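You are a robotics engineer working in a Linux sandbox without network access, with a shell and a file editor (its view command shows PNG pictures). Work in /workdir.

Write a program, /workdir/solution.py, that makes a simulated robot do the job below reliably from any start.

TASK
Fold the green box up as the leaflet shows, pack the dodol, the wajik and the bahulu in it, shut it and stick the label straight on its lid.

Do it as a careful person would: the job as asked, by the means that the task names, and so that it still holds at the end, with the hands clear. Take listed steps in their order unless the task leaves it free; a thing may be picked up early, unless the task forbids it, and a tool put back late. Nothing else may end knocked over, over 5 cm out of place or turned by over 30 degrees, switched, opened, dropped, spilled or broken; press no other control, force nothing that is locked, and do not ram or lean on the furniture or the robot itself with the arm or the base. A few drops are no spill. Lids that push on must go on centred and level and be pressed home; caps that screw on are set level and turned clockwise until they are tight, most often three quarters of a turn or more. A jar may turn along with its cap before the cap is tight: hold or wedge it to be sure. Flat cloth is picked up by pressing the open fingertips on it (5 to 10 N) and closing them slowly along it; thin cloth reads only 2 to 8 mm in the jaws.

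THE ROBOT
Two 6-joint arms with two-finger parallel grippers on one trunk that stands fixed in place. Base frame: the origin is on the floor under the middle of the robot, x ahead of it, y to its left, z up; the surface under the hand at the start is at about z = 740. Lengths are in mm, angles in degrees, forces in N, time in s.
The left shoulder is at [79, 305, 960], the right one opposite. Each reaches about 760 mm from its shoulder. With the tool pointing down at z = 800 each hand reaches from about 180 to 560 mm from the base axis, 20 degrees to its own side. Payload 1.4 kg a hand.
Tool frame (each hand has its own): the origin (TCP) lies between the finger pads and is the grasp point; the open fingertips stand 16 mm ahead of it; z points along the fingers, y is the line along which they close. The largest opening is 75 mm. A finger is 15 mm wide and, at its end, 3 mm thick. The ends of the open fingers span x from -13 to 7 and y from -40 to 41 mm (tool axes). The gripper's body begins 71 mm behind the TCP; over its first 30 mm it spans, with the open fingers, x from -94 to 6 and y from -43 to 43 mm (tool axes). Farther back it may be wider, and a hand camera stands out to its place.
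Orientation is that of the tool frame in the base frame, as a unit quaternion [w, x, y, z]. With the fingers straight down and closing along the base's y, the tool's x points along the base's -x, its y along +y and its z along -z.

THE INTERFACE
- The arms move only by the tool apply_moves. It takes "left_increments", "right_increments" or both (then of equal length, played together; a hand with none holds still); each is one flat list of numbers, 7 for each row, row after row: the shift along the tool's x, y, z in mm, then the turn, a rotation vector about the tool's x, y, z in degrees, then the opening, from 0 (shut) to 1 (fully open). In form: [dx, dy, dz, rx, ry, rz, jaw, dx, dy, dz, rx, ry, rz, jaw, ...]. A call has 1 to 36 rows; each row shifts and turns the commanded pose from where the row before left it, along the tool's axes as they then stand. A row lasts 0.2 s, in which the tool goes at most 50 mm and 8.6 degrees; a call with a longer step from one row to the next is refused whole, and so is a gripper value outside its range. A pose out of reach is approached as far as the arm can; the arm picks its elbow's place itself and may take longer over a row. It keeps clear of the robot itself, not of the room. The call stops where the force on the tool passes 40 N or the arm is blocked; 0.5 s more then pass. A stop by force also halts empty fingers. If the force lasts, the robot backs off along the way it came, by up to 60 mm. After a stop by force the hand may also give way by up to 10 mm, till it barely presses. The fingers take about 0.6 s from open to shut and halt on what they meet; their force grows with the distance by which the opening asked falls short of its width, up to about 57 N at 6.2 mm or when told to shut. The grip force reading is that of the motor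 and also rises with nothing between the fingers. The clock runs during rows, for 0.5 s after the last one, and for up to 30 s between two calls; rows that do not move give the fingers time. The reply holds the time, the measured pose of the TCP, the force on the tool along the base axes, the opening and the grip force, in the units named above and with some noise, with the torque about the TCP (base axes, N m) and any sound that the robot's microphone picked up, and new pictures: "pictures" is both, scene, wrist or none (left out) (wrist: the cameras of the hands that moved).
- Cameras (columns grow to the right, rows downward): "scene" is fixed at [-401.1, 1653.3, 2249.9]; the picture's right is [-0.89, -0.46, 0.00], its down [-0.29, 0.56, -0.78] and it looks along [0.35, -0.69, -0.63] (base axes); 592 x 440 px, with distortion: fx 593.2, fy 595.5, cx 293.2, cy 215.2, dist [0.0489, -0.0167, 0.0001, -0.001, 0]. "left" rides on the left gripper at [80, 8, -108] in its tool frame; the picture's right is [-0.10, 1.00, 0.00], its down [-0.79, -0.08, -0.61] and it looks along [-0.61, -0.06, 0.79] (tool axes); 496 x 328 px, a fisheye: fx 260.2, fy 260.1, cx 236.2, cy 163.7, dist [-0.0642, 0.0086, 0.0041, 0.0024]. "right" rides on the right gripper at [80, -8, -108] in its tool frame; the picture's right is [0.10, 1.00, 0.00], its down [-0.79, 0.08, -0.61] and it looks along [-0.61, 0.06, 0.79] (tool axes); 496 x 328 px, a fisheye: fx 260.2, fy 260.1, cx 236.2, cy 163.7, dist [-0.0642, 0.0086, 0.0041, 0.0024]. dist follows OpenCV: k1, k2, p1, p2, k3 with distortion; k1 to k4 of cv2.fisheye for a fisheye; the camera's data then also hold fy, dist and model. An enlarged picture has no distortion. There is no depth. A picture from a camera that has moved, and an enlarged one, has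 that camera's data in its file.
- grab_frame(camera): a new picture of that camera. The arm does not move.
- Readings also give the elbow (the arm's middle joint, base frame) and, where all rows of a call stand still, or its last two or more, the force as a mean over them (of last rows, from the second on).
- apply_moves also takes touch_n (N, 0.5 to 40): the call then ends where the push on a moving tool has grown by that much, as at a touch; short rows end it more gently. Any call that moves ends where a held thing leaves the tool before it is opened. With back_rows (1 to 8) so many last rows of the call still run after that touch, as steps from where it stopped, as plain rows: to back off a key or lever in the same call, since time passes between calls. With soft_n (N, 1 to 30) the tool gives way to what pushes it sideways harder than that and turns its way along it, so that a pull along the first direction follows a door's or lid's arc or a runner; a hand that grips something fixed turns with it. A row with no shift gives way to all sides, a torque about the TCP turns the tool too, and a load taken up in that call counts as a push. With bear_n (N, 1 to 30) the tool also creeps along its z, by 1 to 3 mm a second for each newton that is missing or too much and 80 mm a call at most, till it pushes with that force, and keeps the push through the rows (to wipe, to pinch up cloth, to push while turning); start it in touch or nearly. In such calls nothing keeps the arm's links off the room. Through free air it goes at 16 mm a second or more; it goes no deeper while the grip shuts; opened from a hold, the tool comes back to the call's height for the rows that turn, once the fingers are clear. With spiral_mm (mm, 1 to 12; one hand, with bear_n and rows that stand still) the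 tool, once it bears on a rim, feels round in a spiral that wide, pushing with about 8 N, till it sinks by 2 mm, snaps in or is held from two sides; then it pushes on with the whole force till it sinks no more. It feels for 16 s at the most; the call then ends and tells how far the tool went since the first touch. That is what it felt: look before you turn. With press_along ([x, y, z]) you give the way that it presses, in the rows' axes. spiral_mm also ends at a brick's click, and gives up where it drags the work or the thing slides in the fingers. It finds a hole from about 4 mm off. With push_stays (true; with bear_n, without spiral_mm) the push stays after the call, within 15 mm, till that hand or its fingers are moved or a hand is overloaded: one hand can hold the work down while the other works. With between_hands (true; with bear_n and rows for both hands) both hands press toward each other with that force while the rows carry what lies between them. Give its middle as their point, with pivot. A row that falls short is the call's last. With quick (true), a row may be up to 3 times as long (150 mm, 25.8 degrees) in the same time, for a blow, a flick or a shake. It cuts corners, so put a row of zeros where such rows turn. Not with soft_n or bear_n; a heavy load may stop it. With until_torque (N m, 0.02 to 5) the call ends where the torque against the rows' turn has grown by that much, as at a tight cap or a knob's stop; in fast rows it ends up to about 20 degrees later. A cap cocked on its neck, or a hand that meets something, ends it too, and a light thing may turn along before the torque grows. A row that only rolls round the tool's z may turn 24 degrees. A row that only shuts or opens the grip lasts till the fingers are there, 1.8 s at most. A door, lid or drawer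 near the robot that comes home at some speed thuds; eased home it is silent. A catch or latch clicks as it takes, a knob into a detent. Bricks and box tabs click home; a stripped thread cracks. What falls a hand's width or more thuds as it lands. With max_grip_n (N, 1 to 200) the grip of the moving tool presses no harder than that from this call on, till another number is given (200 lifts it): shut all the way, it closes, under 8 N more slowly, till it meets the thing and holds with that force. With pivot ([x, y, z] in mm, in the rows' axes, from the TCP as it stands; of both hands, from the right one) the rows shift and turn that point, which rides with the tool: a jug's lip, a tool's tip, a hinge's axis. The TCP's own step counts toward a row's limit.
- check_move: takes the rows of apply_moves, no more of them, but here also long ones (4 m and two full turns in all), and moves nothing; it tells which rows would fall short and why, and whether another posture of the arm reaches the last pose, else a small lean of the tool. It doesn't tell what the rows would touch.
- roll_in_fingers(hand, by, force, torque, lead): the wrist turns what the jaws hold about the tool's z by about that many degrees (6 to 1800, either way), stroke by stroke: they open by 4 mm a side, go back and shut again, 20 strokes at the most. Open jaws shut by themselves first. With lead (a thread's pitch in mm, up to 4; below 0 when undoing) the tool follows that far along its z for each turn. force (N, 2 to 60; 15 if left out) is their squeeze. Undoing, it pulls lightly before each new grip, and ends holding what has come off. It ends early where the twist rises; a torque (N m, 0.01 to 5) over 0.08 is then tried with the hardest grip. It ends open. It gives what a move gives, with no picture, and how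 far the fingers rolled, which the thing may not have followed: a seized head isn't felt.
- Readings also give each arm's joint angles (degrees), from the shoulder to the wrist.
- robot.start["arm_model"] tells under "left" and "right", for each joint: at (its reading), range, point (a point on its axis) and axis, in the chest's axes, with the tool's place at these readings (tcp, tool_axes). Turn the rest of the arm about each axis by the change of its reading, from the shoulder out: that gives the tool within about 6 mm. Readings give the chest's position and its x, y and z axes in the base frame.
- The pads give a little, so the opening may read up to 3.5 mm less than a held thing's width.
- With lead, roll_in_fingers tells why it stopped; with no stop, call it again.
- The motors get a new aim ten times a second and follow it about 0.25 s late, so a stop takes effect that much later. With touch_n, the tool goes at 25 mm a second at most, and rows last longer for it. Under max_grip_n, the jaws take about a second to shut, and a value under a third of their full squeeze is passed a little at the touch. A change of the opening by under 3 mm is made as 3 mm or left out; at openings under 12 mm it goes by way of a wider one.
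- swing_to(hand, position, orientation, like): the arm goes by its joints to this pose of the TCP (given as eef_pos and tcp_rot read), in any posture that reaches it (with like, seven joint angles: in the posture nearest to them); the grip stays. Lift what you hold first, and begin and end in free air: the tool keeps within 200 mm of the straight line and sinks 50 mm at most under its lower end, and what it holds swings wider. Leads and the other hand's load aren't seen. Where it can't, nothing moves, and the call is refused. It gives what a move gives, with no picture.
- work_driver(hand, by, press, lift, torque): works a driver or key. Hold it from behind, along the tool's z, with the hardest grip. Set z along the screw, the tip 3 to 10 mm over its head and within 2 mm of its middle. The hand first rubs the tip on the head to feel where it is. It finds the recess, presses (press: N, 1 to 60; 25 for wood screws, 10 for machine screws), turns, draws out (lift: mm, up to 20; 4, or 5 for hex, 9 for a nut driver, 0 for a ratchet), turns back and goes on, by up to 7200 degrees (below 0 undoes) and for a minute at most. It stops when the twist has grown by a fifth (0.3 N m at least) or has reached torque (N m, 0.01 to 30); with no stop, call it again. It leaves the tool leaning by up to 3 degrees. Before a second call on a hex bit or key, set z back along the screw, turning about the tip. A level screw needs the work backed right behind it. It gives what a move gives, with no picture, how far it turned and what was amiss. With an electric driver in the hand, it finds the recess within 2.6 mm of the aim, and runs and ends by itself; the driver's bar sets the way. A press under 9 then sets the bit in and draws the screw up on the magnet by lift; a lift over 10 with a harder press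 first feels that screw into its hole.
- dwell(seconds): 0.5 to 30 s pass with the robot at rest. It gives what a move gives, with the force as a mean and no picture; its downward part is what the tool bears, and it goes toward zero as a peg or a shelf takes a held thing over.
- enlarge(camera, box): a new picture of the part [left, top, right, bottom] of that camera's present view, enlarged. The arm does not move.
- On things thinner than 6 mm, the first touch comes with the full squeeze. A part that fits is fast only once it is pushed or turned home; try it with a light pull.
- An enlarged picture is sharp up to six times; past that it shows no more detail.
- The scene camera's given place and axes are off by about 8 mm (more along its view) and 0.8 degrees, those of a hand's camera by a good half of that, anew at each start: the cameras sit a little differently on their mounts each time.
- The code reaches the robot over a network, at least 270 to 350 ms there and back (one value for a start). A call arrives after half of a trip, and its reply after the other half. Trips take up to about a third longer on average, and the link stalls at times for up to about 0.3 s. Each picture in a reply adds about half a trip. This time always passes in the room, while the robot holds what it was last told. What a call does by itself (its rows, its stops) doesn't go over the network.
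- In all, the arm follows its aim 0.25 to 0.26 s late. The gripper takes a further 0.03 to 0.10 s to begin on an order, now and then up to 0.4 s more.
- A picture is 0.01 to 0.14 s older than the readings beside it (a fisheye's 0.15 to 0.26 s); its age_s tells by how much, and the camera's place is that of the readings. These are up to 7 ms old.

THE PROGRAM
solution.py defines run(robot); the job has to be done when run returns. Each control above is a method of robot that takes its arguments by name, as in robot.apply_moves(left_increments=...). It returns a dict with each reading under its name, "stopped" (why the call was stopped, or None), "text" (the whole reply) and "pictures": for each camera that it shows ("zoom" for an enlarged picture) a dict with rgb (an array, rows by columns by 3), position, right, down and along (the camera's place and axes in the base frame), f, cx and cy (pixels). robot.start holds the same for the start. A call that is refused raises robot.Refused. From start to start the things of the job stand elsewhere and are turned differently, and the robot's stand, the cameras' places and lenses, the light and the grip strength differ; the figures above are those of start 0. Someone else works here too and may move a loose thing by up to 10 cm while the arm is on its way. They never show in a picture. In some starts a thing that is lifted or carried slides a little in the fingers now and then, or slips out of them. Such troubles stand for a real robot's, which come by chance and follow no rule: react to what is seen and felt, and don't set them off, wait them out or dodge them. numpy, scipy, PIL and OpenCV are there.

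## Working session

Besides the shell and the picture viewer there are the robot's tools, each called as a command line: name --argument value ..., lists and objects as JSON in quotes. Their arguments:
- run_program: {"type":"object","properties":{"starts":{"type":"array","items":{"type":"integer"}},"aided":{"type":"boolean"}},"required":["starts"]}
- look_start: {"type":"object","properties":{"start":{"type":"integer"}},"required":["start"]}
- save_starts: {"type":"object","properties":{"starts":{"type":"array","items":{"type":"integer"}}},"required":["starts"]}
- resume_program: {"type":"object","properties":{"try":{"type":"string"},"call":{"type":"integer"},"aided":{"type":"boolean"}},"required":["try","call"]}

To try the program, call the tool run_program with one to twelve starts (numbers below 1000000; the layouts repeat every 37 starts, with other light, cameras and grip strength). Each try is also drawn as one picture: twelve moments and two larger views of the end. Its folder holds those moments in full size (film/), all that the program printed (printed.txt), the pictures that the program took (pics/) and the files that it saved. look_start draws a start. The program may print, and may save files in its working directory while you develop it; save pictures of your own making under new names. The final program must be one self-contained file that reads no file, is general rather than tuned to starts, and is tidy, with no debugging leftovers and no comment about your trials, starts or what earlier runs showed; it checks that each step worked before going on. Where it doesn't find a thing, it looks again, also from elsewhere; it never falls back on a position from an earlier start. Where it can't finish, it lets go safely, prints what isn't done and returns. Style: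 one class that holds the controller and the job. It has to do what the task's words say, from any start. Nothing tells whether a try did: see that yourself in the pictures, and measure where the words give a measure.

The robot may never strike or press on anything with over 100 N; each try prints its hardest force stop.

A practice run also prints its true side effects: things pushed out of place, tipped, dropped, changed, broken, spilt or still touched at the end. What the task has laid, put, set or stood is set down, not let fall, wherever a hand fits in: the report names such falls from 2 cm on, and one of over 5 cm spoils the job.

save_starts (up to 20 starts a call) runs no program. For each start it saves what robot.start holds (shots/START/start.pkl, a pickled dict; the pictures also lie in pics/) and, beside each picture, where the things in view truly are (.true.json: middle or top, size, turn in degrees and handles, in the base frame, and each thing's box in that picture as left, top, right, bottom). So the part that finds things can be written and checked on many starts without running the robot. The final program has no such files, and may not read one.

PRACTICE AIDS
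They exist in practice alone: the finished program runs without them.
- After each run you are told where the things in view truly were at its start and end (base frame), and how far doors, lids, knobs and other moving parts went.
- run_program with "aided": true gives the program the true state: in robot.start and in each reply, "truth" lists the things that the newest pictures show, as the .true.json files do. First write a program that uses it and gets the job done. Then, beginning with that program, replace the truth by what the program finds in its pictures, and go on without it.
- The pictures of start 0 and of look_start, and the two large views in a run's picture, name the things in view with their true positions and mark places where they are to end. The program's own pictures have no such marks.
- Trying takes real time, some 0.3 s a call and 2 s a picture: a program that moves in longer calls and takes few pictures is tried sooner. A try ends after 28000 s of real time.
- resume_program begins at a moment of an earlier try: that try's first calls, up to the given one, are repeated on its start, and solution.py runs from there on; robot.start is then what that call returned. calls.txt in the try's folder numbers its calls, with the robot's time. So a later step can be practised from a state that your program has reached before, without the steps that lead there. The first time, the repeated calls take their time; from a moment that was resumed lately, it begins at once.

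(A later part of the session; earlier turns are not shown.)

```bash
cd /workdir; cat src/30_plan.py src/60_work.py src/99_run.py
```

```text
    # ---------------------------------------------------------------- choosing how to do a step

    def step(self, title, run, costs, touch=(), held=False, **phases):
        """A step in the box frame. Its waypoints hold one pose for each of its variants."""
        last = dict(force=np.zeros(3), at=np.zeros(3), angles={})
        for way in sum(phases.values(), []):
            way.update({k: v for k, v in last.items() if way.get(k) is None})
            last = {k: way[k] for k in ("goal", "jaw", "force", "at", "angles")}
        ways = sum(phases.values(), [])
        ways = ways[:1] + [b for a, b in zip(ways, ways[1:]) if b["goal"] is not a["goal"] or b["jaw"] != a["jaw"]]
        s = SimpleNamespace(title=title, run=run, phases=phases, touch=touch, held=held, holders=None, variety=2 + 4 * held,
                            after={}, disturbs=(), mishaps=(), needs=(), spots=None, hold=HOLD, held_from=0, lag=None,
                            goals=np.stack([way["goal"] for way in ways], 1),
                            slabs=[self.slabs(way["angles"]) for way in ways],
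                            jaws=np.tile([float(way["jaw"]) for way in ways], (len(costs), 1)),
                            forces=np.array([way["force"] for way in ways], float),
                            at=np.stack([np.broadcast_to(way["at"], (len(costs), 3)) for way in ways], 1))
        s.gaps = {h: np.min([self.gap(self.hand_balls(h, s.goals[:, k], s.jaws[:, k]), slabs, touch)
                             for k, slabs in enumerate(s.slabs)], 0) + self.slack for h in HANDS}
        s.costs = {h: costs - np.minimum(s.gaps[h], 8) for h in HANDS}
        return s

    def holders(self, step):
        """The ways in which fingertips, shut or spread, can press the box to the table while a step is done."""
        if step.holders is None:
            spots = step.spots or [(x, y, 2 * HALF_CARD) for x in (-152, -120, -80, -45, -15, 15, 45, 80, 120, 152) for y in (-36, -16, 0, 16, 36)]
            grips = [(0, tilt, jaw) for tilt in (0, 14, -14, 27, -27) for jaw in (45, 70)] + [(0, 0, 0)]
            grips += [(tilt * sin(way), tilt * cos(way), 0) for tilt in (14, 27, 39) for way in range(0, 360, 45)]
            spot, roll, grip = choices(range(len(spots)), range(0, 360, 30), range(len(grips)))
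            places, tilts, jaws = np.array(spots)[spot], np.array(grips)[grip] * (1, 1, 0), np.array(grips)[grip, 2]
            at = np.c_[-6.3 * np.sign(tilts[:, 1].round()), 2.7 * np.sign(tilts[:, 0].round()), 0 * jaws]
            goals, on_top = placed(spin(Z, roll) @ spin(Y, 180) @ spin(tilts, -1.0), places, at), places[:, 2] > WALL
            span = abs(goals[:, :2, 1]) * jaws[:, None] / 2
            left, right = (86 if any(h + " outer" in slabs for slabs in step.slabs) else 155 for h in HANDS)
            good = ((places[:, :2] - span > (-left, -47)) & (places[:, :2] + span < (right, 47))).all(1)
            gaps = np.where(jaws == 0 if step.spots else good, 99.0, 0)
            slabs = {(name, slab[0].round().tobytes()): slab for s in step.slabs[::2] for name, slab in s.items()}
            for key in list(slabs)[::-1]:
                k = np.flatnonzero(gaps > 2)
                balls = self.hand_balls("left", shift(Z * 12 * on_top[k, None]) @ goals[k], jaws[k])
                gaps[k] = np.minimum(gaps[k], self.gap(balls, {key: slabs[key]}) + self.slack / 2)
            good = gaps > 2
            costs = norm(tilts) / 5 * (1 + 2 * on_top) + 4 * on_top + abs(places[:, 1]) / 14 - np.minimum(gaps, 8)
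            step.holders = SimpleNamespace(
                variety=8, touch=(), lag=None, goals=np.stack([shift(0, 0, 40) @ goals, goals], 1)[good],
                slabs=[step.slabs[0], slabs], jaws=np.c_[jaws, jaws][good], forces=np.array([0 * Z, -step.hold * Z]),
                at=np.stack([at, at], 1)[good], gaps=dict.fromkeys(HANDS, gaps[good]), costs=dict.fromkeys(HANDS, costs[good]))
        return step.holders

    def variants(self, step, h, place, margin, count, bias=None):
        """Some of the variants of a step that a hand can do with the box at a place, the best first."""
        index = np.flatnonzero(step.gaps[h] > 0)
        for keys in ([0], [len(step.forces) // 2, -1], slice(None)):
            if not len(index):
                return []
            q, spare = self.motor_angles(h, place @ step.goals[index][:, keys])
            good = (spare.min(1) > 2 + margin / 2) & (abs(np.diff(q, axis=1)).max((1, 2), initial=0) < 200)
            index, q, spare = index[good], q[good], spare[good].min(1)
        costs = step.costs[h][index] - np.minimum(spare, 10)
        ranks = costs + self.random.uniform(0, step.variety, len(costs))
        if bias is not None:
            ranks += bias[index]
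        order, found = np.argsort(ranks), []
        for part in np.split(order, range(count, len(order), count))[:4]:
            if len(found) >= count / 2 or not len(part):
                break
            push = self.torques(self.arms[h], q[part], step.forces @ place[:3, :3].T, step.at[index[part]])
            body = self.body(h, q[part], step.jaws[index[part]], push)
            room = self.room(body, step.touch).min(1)
            if step.lag:
                room = np.minimum(room, step.lag - self.lag(self.arms[h], q[part], push).max(1))
            arm = carry(inv(place), body[:, :, 1, len(self.hand):])
            for k, slabs in enumerate(step.slabs):
                for frame, low, high in slabs.values():
                    room = np.minimum(room, box_distance(carry(inv(frame), arm[:, k]), low, high).min(1) - 42)
            found += [SimpleNamespace(step=step, hand=h, index=index[v], body=body[i], holder=None,
                                      cost=costs[v] - min(room[i], 15)) for i, v in enumerate(part) if room[i] > margin]
        return sorted(found, key=lambda job: job.cost)

    def arrange(self, step, place, margin=0):
        """The best way to do a step with the box at a place, or None. One of the steps that it needs must be possible too."""
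        jobs, margin = [], margin + self.margins.get(step.title, 0)
        for h in HANDS:
            found = self.variants(step, h, place, margin, 12)[:12]
            if found and step.held:
                spots = self.holders(step).goals[:, 1]
                twists = np.array([abs(np.cross(step.goals[job.index, :, :3, 3] - spots[:, None, :3, 3], drag(step.forces))[..., 2]).max(1)
                                   for job in found])
                twists = np.maximum(twists - 3 * step.holders.jaws[:, 0] + 3 * abs(spots[:, 1, 3]) * (spots[:, 2, 3] < 20), 0)
                twists = twists / 25 + 199 * (twists > TWIST)
                middle = np.mean([job.body[:, 1, len(self.fingers):len(self.hand)] for job in found], (0, 1, 2))
                away = np.minimum(norm(carry(place @ spots, (-30, 0, -130)) - middle), 260)
                holders = [holder for bias in (twists.min(0) - away / 8, -away / 4)
                           for holder in self.variants(step.holders, OTHER[h], place, margin, 24, bias)[:24]]
                if not holders:
                    continue
                bodies = np.array([holder.body[1] for holder in holders])[:, None]
                for job, twist in zip(found, twists):
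                    gaps = self.apart(job.body[step.held_from::3], bodies).min(1)
                    costs = (np.array([holder.cost + twist[holder.index] for holder in holders])
                             - np.minimum(gaps, 15) + 199 * (gaps < margin))
                    job.holder, job.cost = holders[costs.argmin()], job.cost + costs.min()
                found = [job for job in found if job.cost < 110 and self.apart(job.body[step.held_from:, None], job.holder.body[:2]).min() > margin]
            jobs += found
        if jobs and step.needs and not any(self.arrange(later, place, margin + 3) for later in step.needs):
            return None
        whim = 5 * self.failures.get(step.title, 0)
        return min(jobs, key=lambda job: job.cost + self.random.uniform(0, whim), default=None)

    def prospects(self, step, places):
        """For many places of the box, the reach that the arms have to spare for a step at best."""
        best = np.full(len(places), -99.0)
        for h in HANDS:
            index = self.random.permutation(np.flatnonzero(step.gaps[h] > 0))[:30]
            k, v = choices(range(len(places)), index)
            spare, count = np.full(len(k), 99.0), len(step.forces)
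            for key in (count * 2 // 3, 0, count // 2, count - 1):
                if len(k):
                    goals = places[k] @ step.goals[v, key]
                    trunk = box_distance(carry(goals, self.hand[-8:, :3]), *PLATE).min(-1) - 45
                    spare = np.min([spare, self.motor_angles(h, goals)[1], trunk], 0)
                    k, v, spare = k[spare > 4], v[spare > 4], spare[spare > 4]
            np.maximum.at(best, k, spare)
        return np.minimum(best, np.max([self.prospects(later, places) for later in step.needs], 0)) if step.needs else best

    # ---------------------------------------------------------------- doing a step

    def approach(self, job):
        job.place, job.slip, job.holding = self.box, np.eye(4), False
        self.reach(job.hand, self.box @ job.step.goals[job.index, 0], job.step.jaws[job.index, 0], job.body)
        self.rehearse(job)

    def rehearse(self, job, **others):
        """Makes sure, before anything is touched, that the robot will let the hands go through with a step.

        The check is coarser than the move itself, so a step that has often been turned down is tried all the same.
        """
        title = job.step.title
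        fault = self.objection({job.hand: self.ways(job, sum(job.step.phases.values(), [])), **others})
        if fault and self.vetoes.count(title) < 4:
            self.vetoes.append(title)
            self.margins[title] = self.margins.get(title, 0) + 6
            raise Snag("the step would fall short: " + fault)

    def begin(self, job):
        """Brings a hand to its step, with a last look at the box from where it is done."""
        h, planned, angles = job.hand, self.box, dict(self.angles)
        self.approach(job)
        view = self.shoot(h)
        fit = self.look(h, view=view)
        job.place = self.eye(view) @ inv(fit.eye) if fit else self.box
        if (norm(carry(job.place, self.edges.points) - carry(planned, self.edges.points)).max() > 25
                or any(abs(self.angles[name] - angles[name]) > 10 for name in job.step.after)):
            raise Snag("the box is not as it was")
        self.touched = True

    def hold(self, job):
        """Presses the box to the table with the other hand, which may pinch a panel for that."""
        holder = job.holder
        holder.above, goal = self.box @ holder.step.goals[holder.index, :2]
        self.travel(holder.hand, holder.above, holder.step.jaws[holder.index, 0])
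        press = to(goal, force=-job.step.hold * Z, at=holder.step.at[holder.index, 1], rows=2)
        if not job.step.held_from:
            self.rehearse(job, **{holder.hand: press})
        ways = [goal, to(rows=2), to(jaw=0, rows=4)] if holder.step.touch else [shift(0, 0, 7) @ goal, dict(press, force=-3 * Z)]
        self.move({holder.hand: ways + [press]}, 15, max_grip_n=200)
        job.holding = True

    @staticmethod
    def ways(job, phase):
        """The waypoints, in the base frame, of a phase of a job, or of some others in the box frame."""
        return [dict(way, goal=job.place @ way["goal"][job.index] @ job.slip, force=job.place[:3, :3] @ way["force"],
                     at=np.broadcast_to(way["at"], (len(way["goal"]), 3))[job.index])
                for way in (job.step.phases[phase] if isinstance(phase, str) else phase)]

    def play(self, job, phase, **options):
        """Does one phase of a step, or some waypoints. The holder pushes back, and a pinching hand keeps the box from turning about it."""
        ways = self.ways(job, phase)
        plans = {job.hand: ways}
        if job.holding:
            spot = self.arms[job.holder.hand].goal[:3, 3]
            for way in ways if "pinch" in job.step.phases else ():
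                way["twist"] = 0.75 * np.cross(spot - way["goal"][:3, 3], way["force"])[2]
            plans[job.holder.hand] = [to(force=-job.step.hold * Z - drag(row[1][:3]) / 2)
                                      for row in self.expand(job.hand, ways, 14)]
        self.move(plans, 14, **options)

    def bend(self, job):
        """Plays the phases that bend creases, holding where told, and lets go."""
        for phase, seconds in job.step.holds.items():
            self.play(job, phase)
            if seconds:
                self.settle(job.hand, within=2.5)
                self.wait(seconds)
        self.play(job, "leave")
        self.end(job)

    def end(self, job):
        if job.holding:
            holder = job.holder
            self.move({holder.hand: [to(force=0 * Z, rows=2), to(jaw=holder.step.jaws[holder.index, 0], rows=2), holder.above]}, 20)

    def recover(self, snag):
        """Lets go after a step that went wrong and draws both hands back."""
        print("trying again:", snag)
        for h in sorted(HANDS, key=lambda h: -self.arms[h].goal[2, 3]):
            a, other = self.arms[h], self.stance(OTHER[h])
            with suppress(Snag):
                if not a.load:
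                    self.move({h: to(force=0 * Z, jaw=max(self.width(h), 30), rows=3)}, max_grip_n=200)
                    self.resync(h)
            if a.load or (self.gap(self.stance(h)[1], self.box_slabs()) > 25 and a.goal[2, 3] > TABLE + 50):
                continue
            aside = unit((a.goal - self.arms[OTHER[h]].goal)[:3, 3] * (1, 1, 0))
            ways = np.array([a.goal @ shift(0, 0, -50), shift(0, 0, 45) @ a.goal @ shift(0, 0, -30), shift(0, 0, 60) @ a.goal,
                             shift(aside * 25 + Z * 55) @ a.goal])
            q, spare = self.motor_angles(h, ways)
            body = self.body(h, q, a.jaw)
            spare = np.min([spare, self.apart(body, other), self.room(body), 0 * spare], 0)
            with suppress(Snag):
                self.move({h: ways[spare.argmax()]}, 12)
        self.touched = True

    # ---------------------------------------------------------------- moving the box

    def box_room(self, places):
        """What the box has to spare from each thing about it and from the table's edge, at these places.

        Where it is hemmed in, it may go closer, and may push the sweets aside.
        """
        poses = np.array(list(self.folded().values()))[self.edges.panel]
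        points = (poses[:, :3, :3] @ self.edges.points[..., None])[..., 0] + poses[:, :3, 3]
        points = points[np.unique((points / 24).round(), axis=0, return_index=True)[1]]
        points = points[norm(np.maximum(abs(points[:, :2] - (0, 40)) - (70, 60), 0)) > 0].astype(np.float32)
        gaps = [box_distance(carry((inv(frame) @ places).astype(np.float32), points), *np.float32([low, high])).min(-1) - 12
                + (2 * self.slack if name in SWEETS else min(self.slack / 2, 6))
                for name, (frame, low, high) in {**self.obstacles, "plate": (np.eye(4), *PLATE)}.items()]
        floor = carry(places, np.c_[self.panels["floor"].outline, np.zeros(4)])
        weight = carry(places, points.mean(0))[..., 0]
        edge = self.table_edge - self.slack / 2
        return np.stack([*gaps, floor[..., 0].min(-1) - edge - 5, weight - edge - 80], -1)

    def slide_map(self):
        """A grid of places for the box, how far it has to slide to each, and each one's predecessor on the way."""
        middle = np.array([0, 50 * cos(min(self.angles["back"], 90)), 0])
        x, y, yaw = *carry(self.box, middle)[:2], heading(self.box)
        axes = (x + 20 * np.arange(-((x - 200) // 20), 1 + max(540 - x, 0) // 20),
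                y + 20 * np.arange(-(max(y + 180, 0) // 20), 1 + max(180 - y, 0) // 20), yaw + 8.0 * np.arange(-16, 17))
        grid = np.stack(choices(*axes), -1)
        places, start = planar(*grid.T) @ shift(-middle), norm(grid - (x, y, yaw)).argmin()
        room = np.vstack([self.box_room(part) for part in np.array_split(places, 12)])
        free = np.flatnonzero((room >= np.minimum(room[start] - 2, 0)).all(1))
        room = room[free].min(1)
        i, j = cKDTree(grid[free] / (20, 20, 8)).query_pairs(1.8, output_type="ndarray").T
        lengths = norm((grid[free[i]] - grid[free[j]]) * (1, 1, 2)) * (1 + np.clip(12 - room[i], 0, 30) / 12)
        far, before = dijkstra(coo_matrix((lengths, (i, j)), (len(free),) * 2), False, np.searchsorted(free, start), True)
        return places[free], far + 3 * np.clip(15 - room, 0, 30), before

    def slide_job(self, grips, way):
        """The best of some grips with which a hand can take the box along a way, or along most of it."""
        jobs = []
        for job in grips:
            h = job.hand
            q, spare = self.motor_angles(h, way @ job.step.goals[job.index, -2:, None])
            body = self.body(h, q[0], 40)
            jumps = abs(np.diff(q[0], axis=0, prepend=q[0, :1])).max(1)
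            ends = np.cumprod((spare[0] > 3) & (jumps < 100) & (self.room(body) > 0)) * (spare[1] > 2)
            count = np.flatnonzero(ends).max(initial=0) + 1
            if count > 1:
                jobs.append(SimpleNamespace(**{**vars(job), "body": np.concatenate([job.body, body[:count]]), "way": way[:count]}))
                if count == len(way):
                    break
        return max(jobs, key=lambda job: len(job.way), default=None)

    def shift_for(self, steps):
        """A job that slides the box to where some of these steps can be done, or toward such a place."""
        grips = sorted((job for step in self.handles() for h in HANDS for job in self.variants(step, h, self.box, 0, 30)),
                       key=lambda job: job.cost)
        if not grips:
            return None
        places, far, before = self.slide_map()
        some = np.flatnonzero(np.isfinite(far) & (before >= 0))
        some = some[np.argsort(self.random.exponential(1, len(some)) * (far[some] + 100) ** 2)[:260]]
        if not len(some):
            return None
        spare = np.array([self.prospects(step, places[some]) for step in steps])
        aims = np.array([next(iter(step.after), step.title) for step in steps])
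        worth = sum(np.where(spare[aims == aim].max(0) > 4, 120 + 4 * np.minimum(spare[aims == aim].max(0), 20), 0) for aim in set(aims))
        jobs, tries = [], 0
        for k in np.argsort(far[some] - worth):
            hopeful = [step for step, margin in zip(steps, spare[:, k]) if margin > 4]
            tries += len(hopeful)
            if any(self.arrange(step, places[some[k]], max(5 - self.slack / 4, 1)) for step in hopeful):
                path = [some[k]]
                while before[path[0]] >= 0:
                    path.insert(0, before[path[0]])
                job = self.slide_job(grips, places[path])
                if job and len(job.way) == len(path):
                    return job
                jobs += [(len(path) - 1.3 * len(job.way), job)] if job else []
            if len(jobs) > 5 or tries > 150:
                break
        return min(jobs, key=lambda pair: pair[0])[1] if jobs else None

    def slide(self, job):
        self.begin(job)
        self.pinch(job)
        grip = job.step.phases["pinch"][-1]["goal"][job.index] @ job.slip
        self.move({job.hand: [to(place @ grip, force=-1.5 * Z) for place in job.way[1:]] + [to(rows=2)]}, 16)
        job.place = job.way[-1]
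        self.box_places.append(np.r_[job.place[:2, 3], heading(job.place)])
        self.adjust()
        self.play(job, "leave")

    # ---------------------------------------------------------------- the job

    def get_bearings(self):
        """Learns the errors of both arms from the flat blank, and finds the table's edge and the things."""
        views = [self.prepare(h, self.robot.start["pictures"][h]) for h in HANDS]
        for view in views:
            self.fit_mount(view)
            self.look(view.hand, view)
        for h in HANDS:
            self.park(OTHER[h])
            views += self.calibrate(h, 9)
            colours = np.vstack([view.rgb[::6, ::6].reshape(-1, 3) for view in views if view.hand == h])
            self.arms[h].white = np.median(colours[colours.min(1) > np.percentile(colours.min(1), 60)], 0)
        self.table_edge = self.find_table_edge(views)
        self.note_leaflet()
        for view in views:
            self.notice(view)
            if view.hand == "right" and "label" not in self.things:
                self.note_label(view)
        self.seek_label()
        for name in SWEETS:
            if name not in self.things:
                self.seek(name)
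        self.note_leaflet()

    def note_leaflet(self):
        """Keeps the arms from the back of the table, where the leaflet stands, except where things are known to lie."""
        back = max(self.table_edge + 460, carry(self.box, self.edges.points)[:, 0].max())
        ys = [place[1, 3] for _, place in self.things.values() if place[0, 3] > back - 110]
        left, right = min([y - 85 for y in ys if y > 0] + [600]), max([y + 85 for y in ys if y < 0] + [-600])
        self.obstacles["leaflet"] = (planar(back, 0, 0) @ pose(spin(Y, 20)), np.array([0, right, 0]), np.array([200, left, 300]))

    def persist(self, lack, one_try, tries):
        """Repeats a stage until it finds that it is done."""
        for _ in range(tries):
            try:
                if one_try():
                    return
            except Snag as snag:
                self.recover(snag)
                self.inspect("left", {})
        raise Snag(lack)

    def work(self):
        try:
            self.get_bearings()
            self.persist("the box is not folded", self.fold_tray, 75)
            for name in SWEETS:
                self.persist(f"the {name} is not packed", lambda: self.pack(name), 12)
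            self.persist("the lid is not shut", self.shut_lid, 20)
            self.persist("the label is not on the lid", self.stick_label, 8)
            self.persist("the lid has not stayed shut", self.shut_lid, 3)
            print("done")
        except Snag as snag:
            print("not done:", snag)
        for h in HANDS:
            with suppress(Snag):
                self.arms[h].load = 0
                self.travel(h, shift(0, 0, 60) @ self.arms[h].goal, OPEN)
                self.park(h)


def run(robot):
    Packer(robot).work()
```

```bash
cd /workdir; sed -n 150,303p src/10_arm.py; cat src/15_room.py
```

```text
            self.reply = self.robot.swing_to(hand=h, position=list(place), orientation=list(turn), like=list(joints))
            a.told, a.adrift = told, False

    def expand(self, h, ways, step):
        """Rows (pose, effort, jaw, longest lag) that lead the hand through the waypoints. An effort is force, at and twist."""
        a = self.arms[h]
        goal, effort, jaw, rows = a.goal, a.effort, a.jaw, []
        for way in ways if isinstance(ways, list) else [ways]:
            way = way if isinstance(way, dict) else to(way)
            end = goal if way["goal"] is None else way["goal"]
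            end_effort = np.r_[way.get("force", effort[:3]), way.get("at", effort[3:6]),
                               way.get("twist", 0 if "force" in way else effort[6])]
            turn, line = six(inv(goal) @ end)[:3], end[:3, 3] - goal[:3, 3]
            if abs(way.get("jaw", jaw) - jaw) >= 3 or way.get("jaw") in (0, OPEN):
                jaw = way["jaw"]
            landing = -line[2] / 6 * (end[2, 3] - abs(end[2, 1]) * jaw / 2 < TABLE + 12)
            n = max(way.get("rows", 1), int(np.ceil(max(norm(line) / way.get("step", step), norm(turn) / 7.5, landing) - 1e-6)))
            for t in np.arange(1, n + 1) / n:
                rows.append((pose(goal[:3, :3] @ spin(turn, t), goal[:3, 3] + line * t), effort + (end_effort - effort) * t,
                             jaw, way.get("lag", USUAL_LAG)))
            goal, effort = end, end_effort
        return rows

    def move(self, plans, step=30, **options):
        """Leads one hand or both through their waypoints."""
        self.send(self.orders(plans, step), **options)

    def orders(self, plans, step):
        """What the arms have to be told, row by row, allowing for friction and for the soft joints."""
        plans = {h: self.expand(h, ways, step) for h, ways in plans.items()}
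        solved = {}
        for h, rows in plans.items():
            a = self.arms[h]
            goals, efforts, _, longest = map(np.array, zip(*rows))
            q, spare = self.motor_angles(h, goals)
            if spare.min() < -1.5:
                raise Snag(f"the {h} hand can't reach there")
            pushes = self.torques(a, q, efforts[:, :3], efforts[:, 3:6]) + self.chain(a, q)[2][..., 2] * efforts[:, 6:] / 1000
            solved[h] = q, pushes * (longest / np.maximum(self.lag(a, q, pushes), longest))[:, None]
        orders = {}
        for h, (q, pushes) in solved.items():
            a, orders[h] = self.arms[h], []
            for angles, a.push, (a.goal, a.effort, a.jaw, _) in zip(q, pushes, plans[h]):
                a.q, a.sense = angles, np.clip(a.sense + (angles - a.q) / 0.25, -1, 1)
                orders[h].append(self.order(a))
        return orders

    @staticmethod
    def order(a):
        """The joint angles and the opening that an arm has to be told."""
        return a.q + DEAD_BAND * a.sense + a.push * (SOFTNESS + GIVE), 0 if a.load else a.jaw

    def settle(self, *hands, times=2, within=1.0):
        """Nudges the joints that friction has left off their aim."""
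        for _ in range(times):
            orders = {}
            for h in hands:
                a = self.arms[h]
                if norm(a.goal[:3, 3] - self.where(h)[:3, 3]) < within:
                    continue
                off = a.q - self.joints(h)
                further = np.where(off * a.sense > 0, a.sense + off / DEAD_BAND, np.sign(off))
                a.sense = np.where(abs(off) > (0.08, 0.08, 0.08, 0.2, 0.2, 0.3), further, a.sense)
                orders[h] = [self.order(a)]
            if orders:
                self.send(orders)

    def aims(self, a, q):
        return self.chain(a, np.clip(q, a.range[:, 0] + 0.4, a.range[:, 1] - 0.4))[0]

    @staticmethod
    def increments(poses, jaws):
        """The robot's rows that lead from each of some poses of the fingertips to the next."""
        poses = np.array(poses) @ shift(0, 0, -TIP)
        steps = six(inv(poses[:-1]) @ poses[1:])
        return np.c_[steps[:, 3:], steps[:, :3], np.minimum(np.divide(jaws, OPEN), 1)]

    def objection(self, plans):
        """What the robot has against leading a hand through waypoints, with the other at the end of its own. Nothing moves."""
        arms, self.arms = self.arms, {h: copy(a) for h, a in self.arms.items()}
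        try:
            orders = self.orders(plans, 14)
        finally:
            self.arms = arms
        rows = {}
        for h, order in orders.items():
            q, jaws = zip(*(order[-1 if rows else round(k)] for k in np.linspace(0, len(order) - 1, 36)))
            rows[h + "_increments"] = self.increments([arms[h].told, *self.aims(arms[h], q)], jaws).ravel().tolist()
        with suppress(self.robot.Refused):
            return next((text for key, text in self.robot.check_move(**rows).items() if "fall short" in key), None)
        return None

    def send(self, orders, **options):
        """Plays rows of joint angles and openings. A flap that shifts in the fingers halts a call, which is then taken up again."""
        orders = {**{h: [self.order(a)] for h, a in self.arms.items() if a.push.any()}, **orders}
        count, aims, done = max(map(len, orders.values())), {}, 0
        for h, order in orders.items():
            q, jaws = zip(*order, *order[-1:] * (count - len(order)))
            aims[h] = self.aims(self.arms[h], q), np.array(jaws)
        while done < count:
            paths, reached = {h: [self.arms[h].told] for h in aims}, []
            while done < count:
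                steps = {h: six(shift(0, 0, TIP) @ inv(paths[h][-1]) @ aims[h][0][done] @ shift(0, 0, -TIP)) for h in aims}
                n = 1 + int(max(max(norm(step[:3]) / 8.5, norm(step[3:]) / 49) for step in steps.values()))
                if len(reached) + n > 36:
                    break
                for h, path in paths.items():
                    path.extend(path[-1] @ shift(0, 0, -TIP) @ motion(steps[h] * np.arange(1, n)[:, None] / n) @ shift(0, 0, TIP))
                    path.append(aims[h][0][done])
                reached, done = reached + [done] * n, done + 1
            rows = {h + "_increments": self.increments(path, aims[h][1][reached]).ravel().tolist() for h, path in paths.items()}
            self.reply = self.robot.apply_moves(**rows, **options)
            row = self.heed(paths)
            if row is not None:
                done = min(reached[min(row, len(reached) - 1)], count - 1)

    def heed(self, paths):
        """Notes how far the last call has led the hands along their paths, counts its clicks and raises what stopped it.

        If that was only a flap that shifted, returns its row.
        """
        self.clicks += str(self.reply.get("heard")).count("click")
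        short = next((f"{key}: {text}" for key, text in self.reply.items() if "out of reach" in key), "")
        fault = self.reply["stopped"] or short
        row, lack = (int(found[1]) if found else 0 for found in (re.search(word + r" (\d+)", fault) for word in ("row", "short by")))
        for h, path in paths.items():
            a = self.arms[h]
            a.told = path[-1]
            if self.reply["stopped"]:
                a.told = self.chain(a, self.solve(a, self.read_pose(h))[0] + GIVE * a.push * 0.7)[0]
            elif short and 0 < row < len(path):
                back = six(inv(path[row]) @ path[row - 1])
                a.told = path[row] @ motion(back * min(lack / (norm(back[3:]) + 0.1), 1) * short.startswith(h))
            if fault:
                a.adrift = a.push.any() or not self.reply["stopped"]
        if not fault:
            return None
        if "held thing left" in fault and row and not any(self.arms[h].load for h in paths):
            return row
        for h in paths:
            self.resync(h)
        raise Snag("the arm stopped: " + fault)

    def await_jaws(self, h):
        """Gives closing fingers the time to meet what is between them."""
        for _ in range(5):
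            before = self.width(h)
            self.send({h: [self.order(self.arms[h])]})
            if before - self.width(h) < 0.5:
                return

    def wait(self, seconds):
        self.reply = self.robot.dwell(seconds=seconds)
        self.heed({h: [self.arms[h].told] for h in HANDS if f"{h} hand" in str(self.reply["stopped"])})

    # ---------------------------------------------------------------- clearance

    def build_gripper(self):
        """Balls (x, y, z, radius) that fill the shut fingers and the rest of the left hand."""
        finger, rim = [], []
        for depth in (2, 7, 13, 20, 28, 37, 47, 58, 70):
            r = np.interp(depth, (0, 28, 66), (1.5, 3.6, 11.5))
            back = -6.5 - 0.85 * depth + r
            row = np.linspace(back, 6.5 - r, 2 + int((6 - back) / max(2 * r, 11)))
            finger += [(x, r, -depth, r) for x in row]
            rim += [depth in (2, 37, 70) and x in (row[0], row[-1]) for x in row]
        palm = [(x, y, -96, 14) for x in (-80, -56, -32, -8) for y in (-30, -10, 10, 30)]
        rest = [(-44, 0, z, 31) for z in (-136, -161, -186)] + [(x, 5, -142, 7) for x in (0, 20, 40, 60)] + [(86, 8, -135, 16)]
        self.fingers = np.vstack([finger, np.array(finger) * (1, -1, 1, 1)])
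        self.hand = np.vstack([self.fingers, palm, rest])
        self.radii = np.r_[self.hand[:, 3], 31, 29, 35, 35, [32] * 6]
        self.rim = np.flatnonzero(rim * 2 + [abs(ball[1]) > 20 for ball in palm] + [True] * (len(rest) + 9) + [False])

    def hand_balls(self, h, goal, jaw):
        """Centres of the balls that fill a hand."""
        opening = np.sign(self.hand[:, 1]) * (np.arange(len(self.hand)) < len(self.fingers))
        return carry(goal, self.hand[:, :3] * (1, SIDE[h], 1)
                     + Y * (opening * SIDE[h] * np.asarray(jaw)[..., None] / 2)[..., None])

    def balls(self, h, q, jaw):
        """Centres of the balls that fill an arm, in its own reckoning."""
        tool, points, axes = self.chain(self.arms[h], q)
        wrist = carry(tool, (-44, 0, -183))
        out = unit(points[..., 4, :] - wrist)
        more = [wrist + out * 45, wrist + out * 68] + [points[..., 3, :] + axes[..., 3, :] * d for d in (12, -12)]
        more += [points[..., 3, :] + (points[..., 2, :] - points[..., 3, :]) * t for t in np.linspace(0.2, 1, 5)]
        more.append(points[..., 1, :])
        return np.concatenate([self.hand_balls(h, tool, jaw), np.stack(more, -2)], -2)

    def true_balls(self, h, q, jaw):
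        a = self.arms[h]
        return carry(self.base(a, a.learnt), self.balls(h, q + a.learnt[:6] + a.learnt[18:] * self.torques(a, q), jaw))

    def body(self, h, q, jaw, push=0):
        """An arm's balls as the robot reckons them from its orders, and as they truly are."""
        return np.stack([self.balls(h, q + push * (SOFTNESS + GIVE), jaw), self.true_balls(h, q, jaw)], -3)

    def stance(self, h):
        a = self.arms[h]
        return self.body(h, a.q, a.jaw, a.push)

    def slabs(self, angles=None, place=np.eye(4)):
        """The panels that stand off the table and the sweets in the box, as slabs (pose, low corner, high corner)."""
        return {**{name: (place @ fold, np.r_[panel.outline.min(0), 0] + 18 * Y * ("wing" in name),
                           np.r_[panel.outline.max(0), 2 * HALF_CARD])
                   for (name, panel), fold in zip(self.panels.items(), self.folded(angles).values())
                   if (panel.outline @ fold[2, :2]).max() + fold[2, 3] > 8},
                **{name: block(place @ spot, SWEET) for name, spot in self.packed.items()}}

    def box_slabs(self):
        return self.slabs(place=self.box) if self.box_places else {}

    def gap(self, centres, slabs, touch=()):
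        """What balls have to spare from slabs. The fingers may come nearer, and may touch some."""
        is_finger = np.arange(centres.shape[-2]) < len(self.fingers)
        spare, gaps = self.radii[:len(is_finger)] + np.where(is_finger, 2, 7), np.full(centres.shape[:-2], 99.0)
        for name, (place, low, high) in slabs.items():
            first = len(self.fingers) if name in touch else 0
            distance = box_distance(carry(inv(place), centres[..., first:, :]), low, high)
            gaps = np.minimum(gaps, (distance - spare[first:]).min(-1))
        return gaps

    def room(self, body, touch=()):
        """What an arm has to spare from the robot's trunk and mast, its own shoulder, the table and the things that stand about."""
        true, count = body[..., 1, :, :], len(self.fingers)
        trunk = (box_distance(body[..., self.rim, :], *PLATE) - self.radii[self.rim]).min(-1) - (25, 8)
        above = true[..., 2] - self.radii - TABLE
        table = np.minimum(above[..., count:].min(-1) - 7, np.where(above[..., :count].min(-1) < -4, -9, 99))
        hand, (elbow, shoulder) = self.rim[:-9], np.moveaxis(body[..., 0, -2:, None, :], -3, 0)
        offs, along = body[..., 0, hand, :] - shoulder, unit(elbow - shoulder)
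        own = norm(offs - along * np.maximum(dot(offs, along), 0)[..., None]) - self.radii[hand] - 62
        return np.min([trunk.min(-1), table, own.min(-1), true[..., 0].min(-1, where=abs(true[..., 1]) < 90, initial=200) - 95,
                       self.gap(true, self.obstacles, touch)], 0)

    def apart(self, one, other):
        """What two arms have to spare from each other."""
        p, q, radii = one[..., self.rim, :], other[..., self.rim, :], self.radii[self.rim]
        square = dot(p, p)[..., None] + dot(q, q)[..., None, :] - 2 * p @ np.swapaxes(q, -1, -2)
        return ((np.sqrt(np.maximum(square, 0)) - radii - radii[:, None]).min((-1, -2)) - (29, 12)).min(-1)

    def between(self, a, start, end, step=38):
        """Rows of joint angles that lead evenly from one posture to another."""
        poses = self.chain(a, np.linspace(start, end, 9))[0]
        steps = six(inv(poses[:-1]) @ poses[1:])
        count = int(8 * max(norm(steps[:, 3:]).max() / step, norm(steps[:, :3]).max() / 8)) + 1
        return np.linspace(start, end, count + 1)[1:]

    def route(self, h, goal, jaw):
        """Rows of joint angles that take a hand to a pose through free air, or None."""
        a, other = self.arms[h], self.stance(OTHER[h])
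        slabs = self.box_slabs()
        end = self.motor_angles(h, goal)[0]

        def room(q):
            body = self.body(h, np.stack([q, q], 1), np.array([jaw, a.jaw]))
            true = body[..., 1, :, :]
            return np.min([self.room(body), self.apart(body, other), self.gap(true, slabs) - a.load,
                           true[..., 2].min(-1) - TABLE - 12 - a.load], (0, 2))

        def tries():
            for ups in (0, 0), (0, 50), (50, 0), (50, 50), (50, 120), (120, 50), (120, 120), (200, 200):
                yield [shift(0, 0, up) @ p for p, up in zip((a.goal, goal), ups) if up]
            for height in 170, 220, 255, 290:
                yield [shift(0, 0, max(TABLE + height - p[2, 3], 10)) @ p for p in (a.goal, goal)]
            for back in 40, 90:
                yield [a.goal @ shift(0, 0, -back), goal @ shift(0, 0, -back)]
            for _ in range(150):
                ends = [[p @ shift(0, 0, -self.random.uniform(20, 110)), shift(0, 0, self.random.uniform(20, 70)) @ p][self.random.integers(2)]
                        for p in (a.goal, goal)]
                vias = shift(self.random.normal(0, 55, 3) + self.random.normal(0, 45, (2, 3)) + (0, 40 * SIDE[h], 70)) @ ends
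                yield [p for p in (ends[0], *vias, ends[1]) if self.random.random() < 0.7]

        first, last = room(np.array([a.q, end]))
        best, best_spare = None, -99
        for k, vias in enumerate(tries()):
            stops, spare = self.motor_angles(h, np.array([*vias, goal]))
            if spare[:-1].min(initial=9) < 0:
                continue
            path = np.vstack([self.between(a, p, q, 19) for p, q in zip([a.q, *stops], stops)])
            count = np.arange(len(path))
            spare = (room(path) - np.min([first + count * 1.5, last + count[::-1] * 1.5, 13.5 + 0 * count], 0)).min()
            if spare > best_spare:
                best, best_spare = stops, spare
            if best_spare > -1.5 - k / 13:
                return np.vstack([self.between(a, p, q) for p, q in zip([a.q, *best], best)])
        return None

    def travel(self, h, goal, jaw=None):
        a = self.arms[h]
        jaw = a.jaw if jaw is None else jaw
        path = self.route(h, goal, jaw)
        if path is None and self.park(h):
            path = self.route(h, goal, jaw)
        if path is None:
            raise Snag(f"the {h} hand has no free way")
        self.follow(h, path, goal, jaw)

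    def follow(self, h, path, goal, jaw):
        a = self.arms[h]
        if a.adrift:
            self.anchor(h)
        a.goal, a.jaw, a.effort, a.push, orders = goal, jaw, np.zeros(7), np.zeros(6), []
        for q in path:
            a.q, a.sense = q, np.clip(a.sense + (q - a.q) / 0.25, -1, 1)
            orders.append(self.order(a))
        self.send({h: orders})

    def park(self, h):
        """Takes a hand to its own side of the table, if there is a way. Tells whether it went."""
        a, goal = self.arms[h], pose(aimed(-Z, (-1, -0.3 * SIDE[h], 0)), (260, 420 * SIDE[h], 930))
        path = self.route(h, goal, a.jaw) if norm(a.goal[:3, 3] - goal[:3, 3]) > 40 else None
        if path is not None:
            self.follow(h, path, goal, a.jaw)
        return path is not None

    def reach(self, h, goal, jaw=None, body=None):
        """Brings a hand to a pose, with the other one out of the way of it and of its work."""
        jaw = self.arms[h].jaw if jaw is None else jaw
        body = self.body(h, self.motor_angles(h, goal)[0], jaw) if body is None else body
        if self.apart(body, self.stance(OTHER[h])).min() < 25 or self.route(h, goal, jaw) is None:
            self.park(OTHER[h])
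        self.travel(h, goal, jaw)
```

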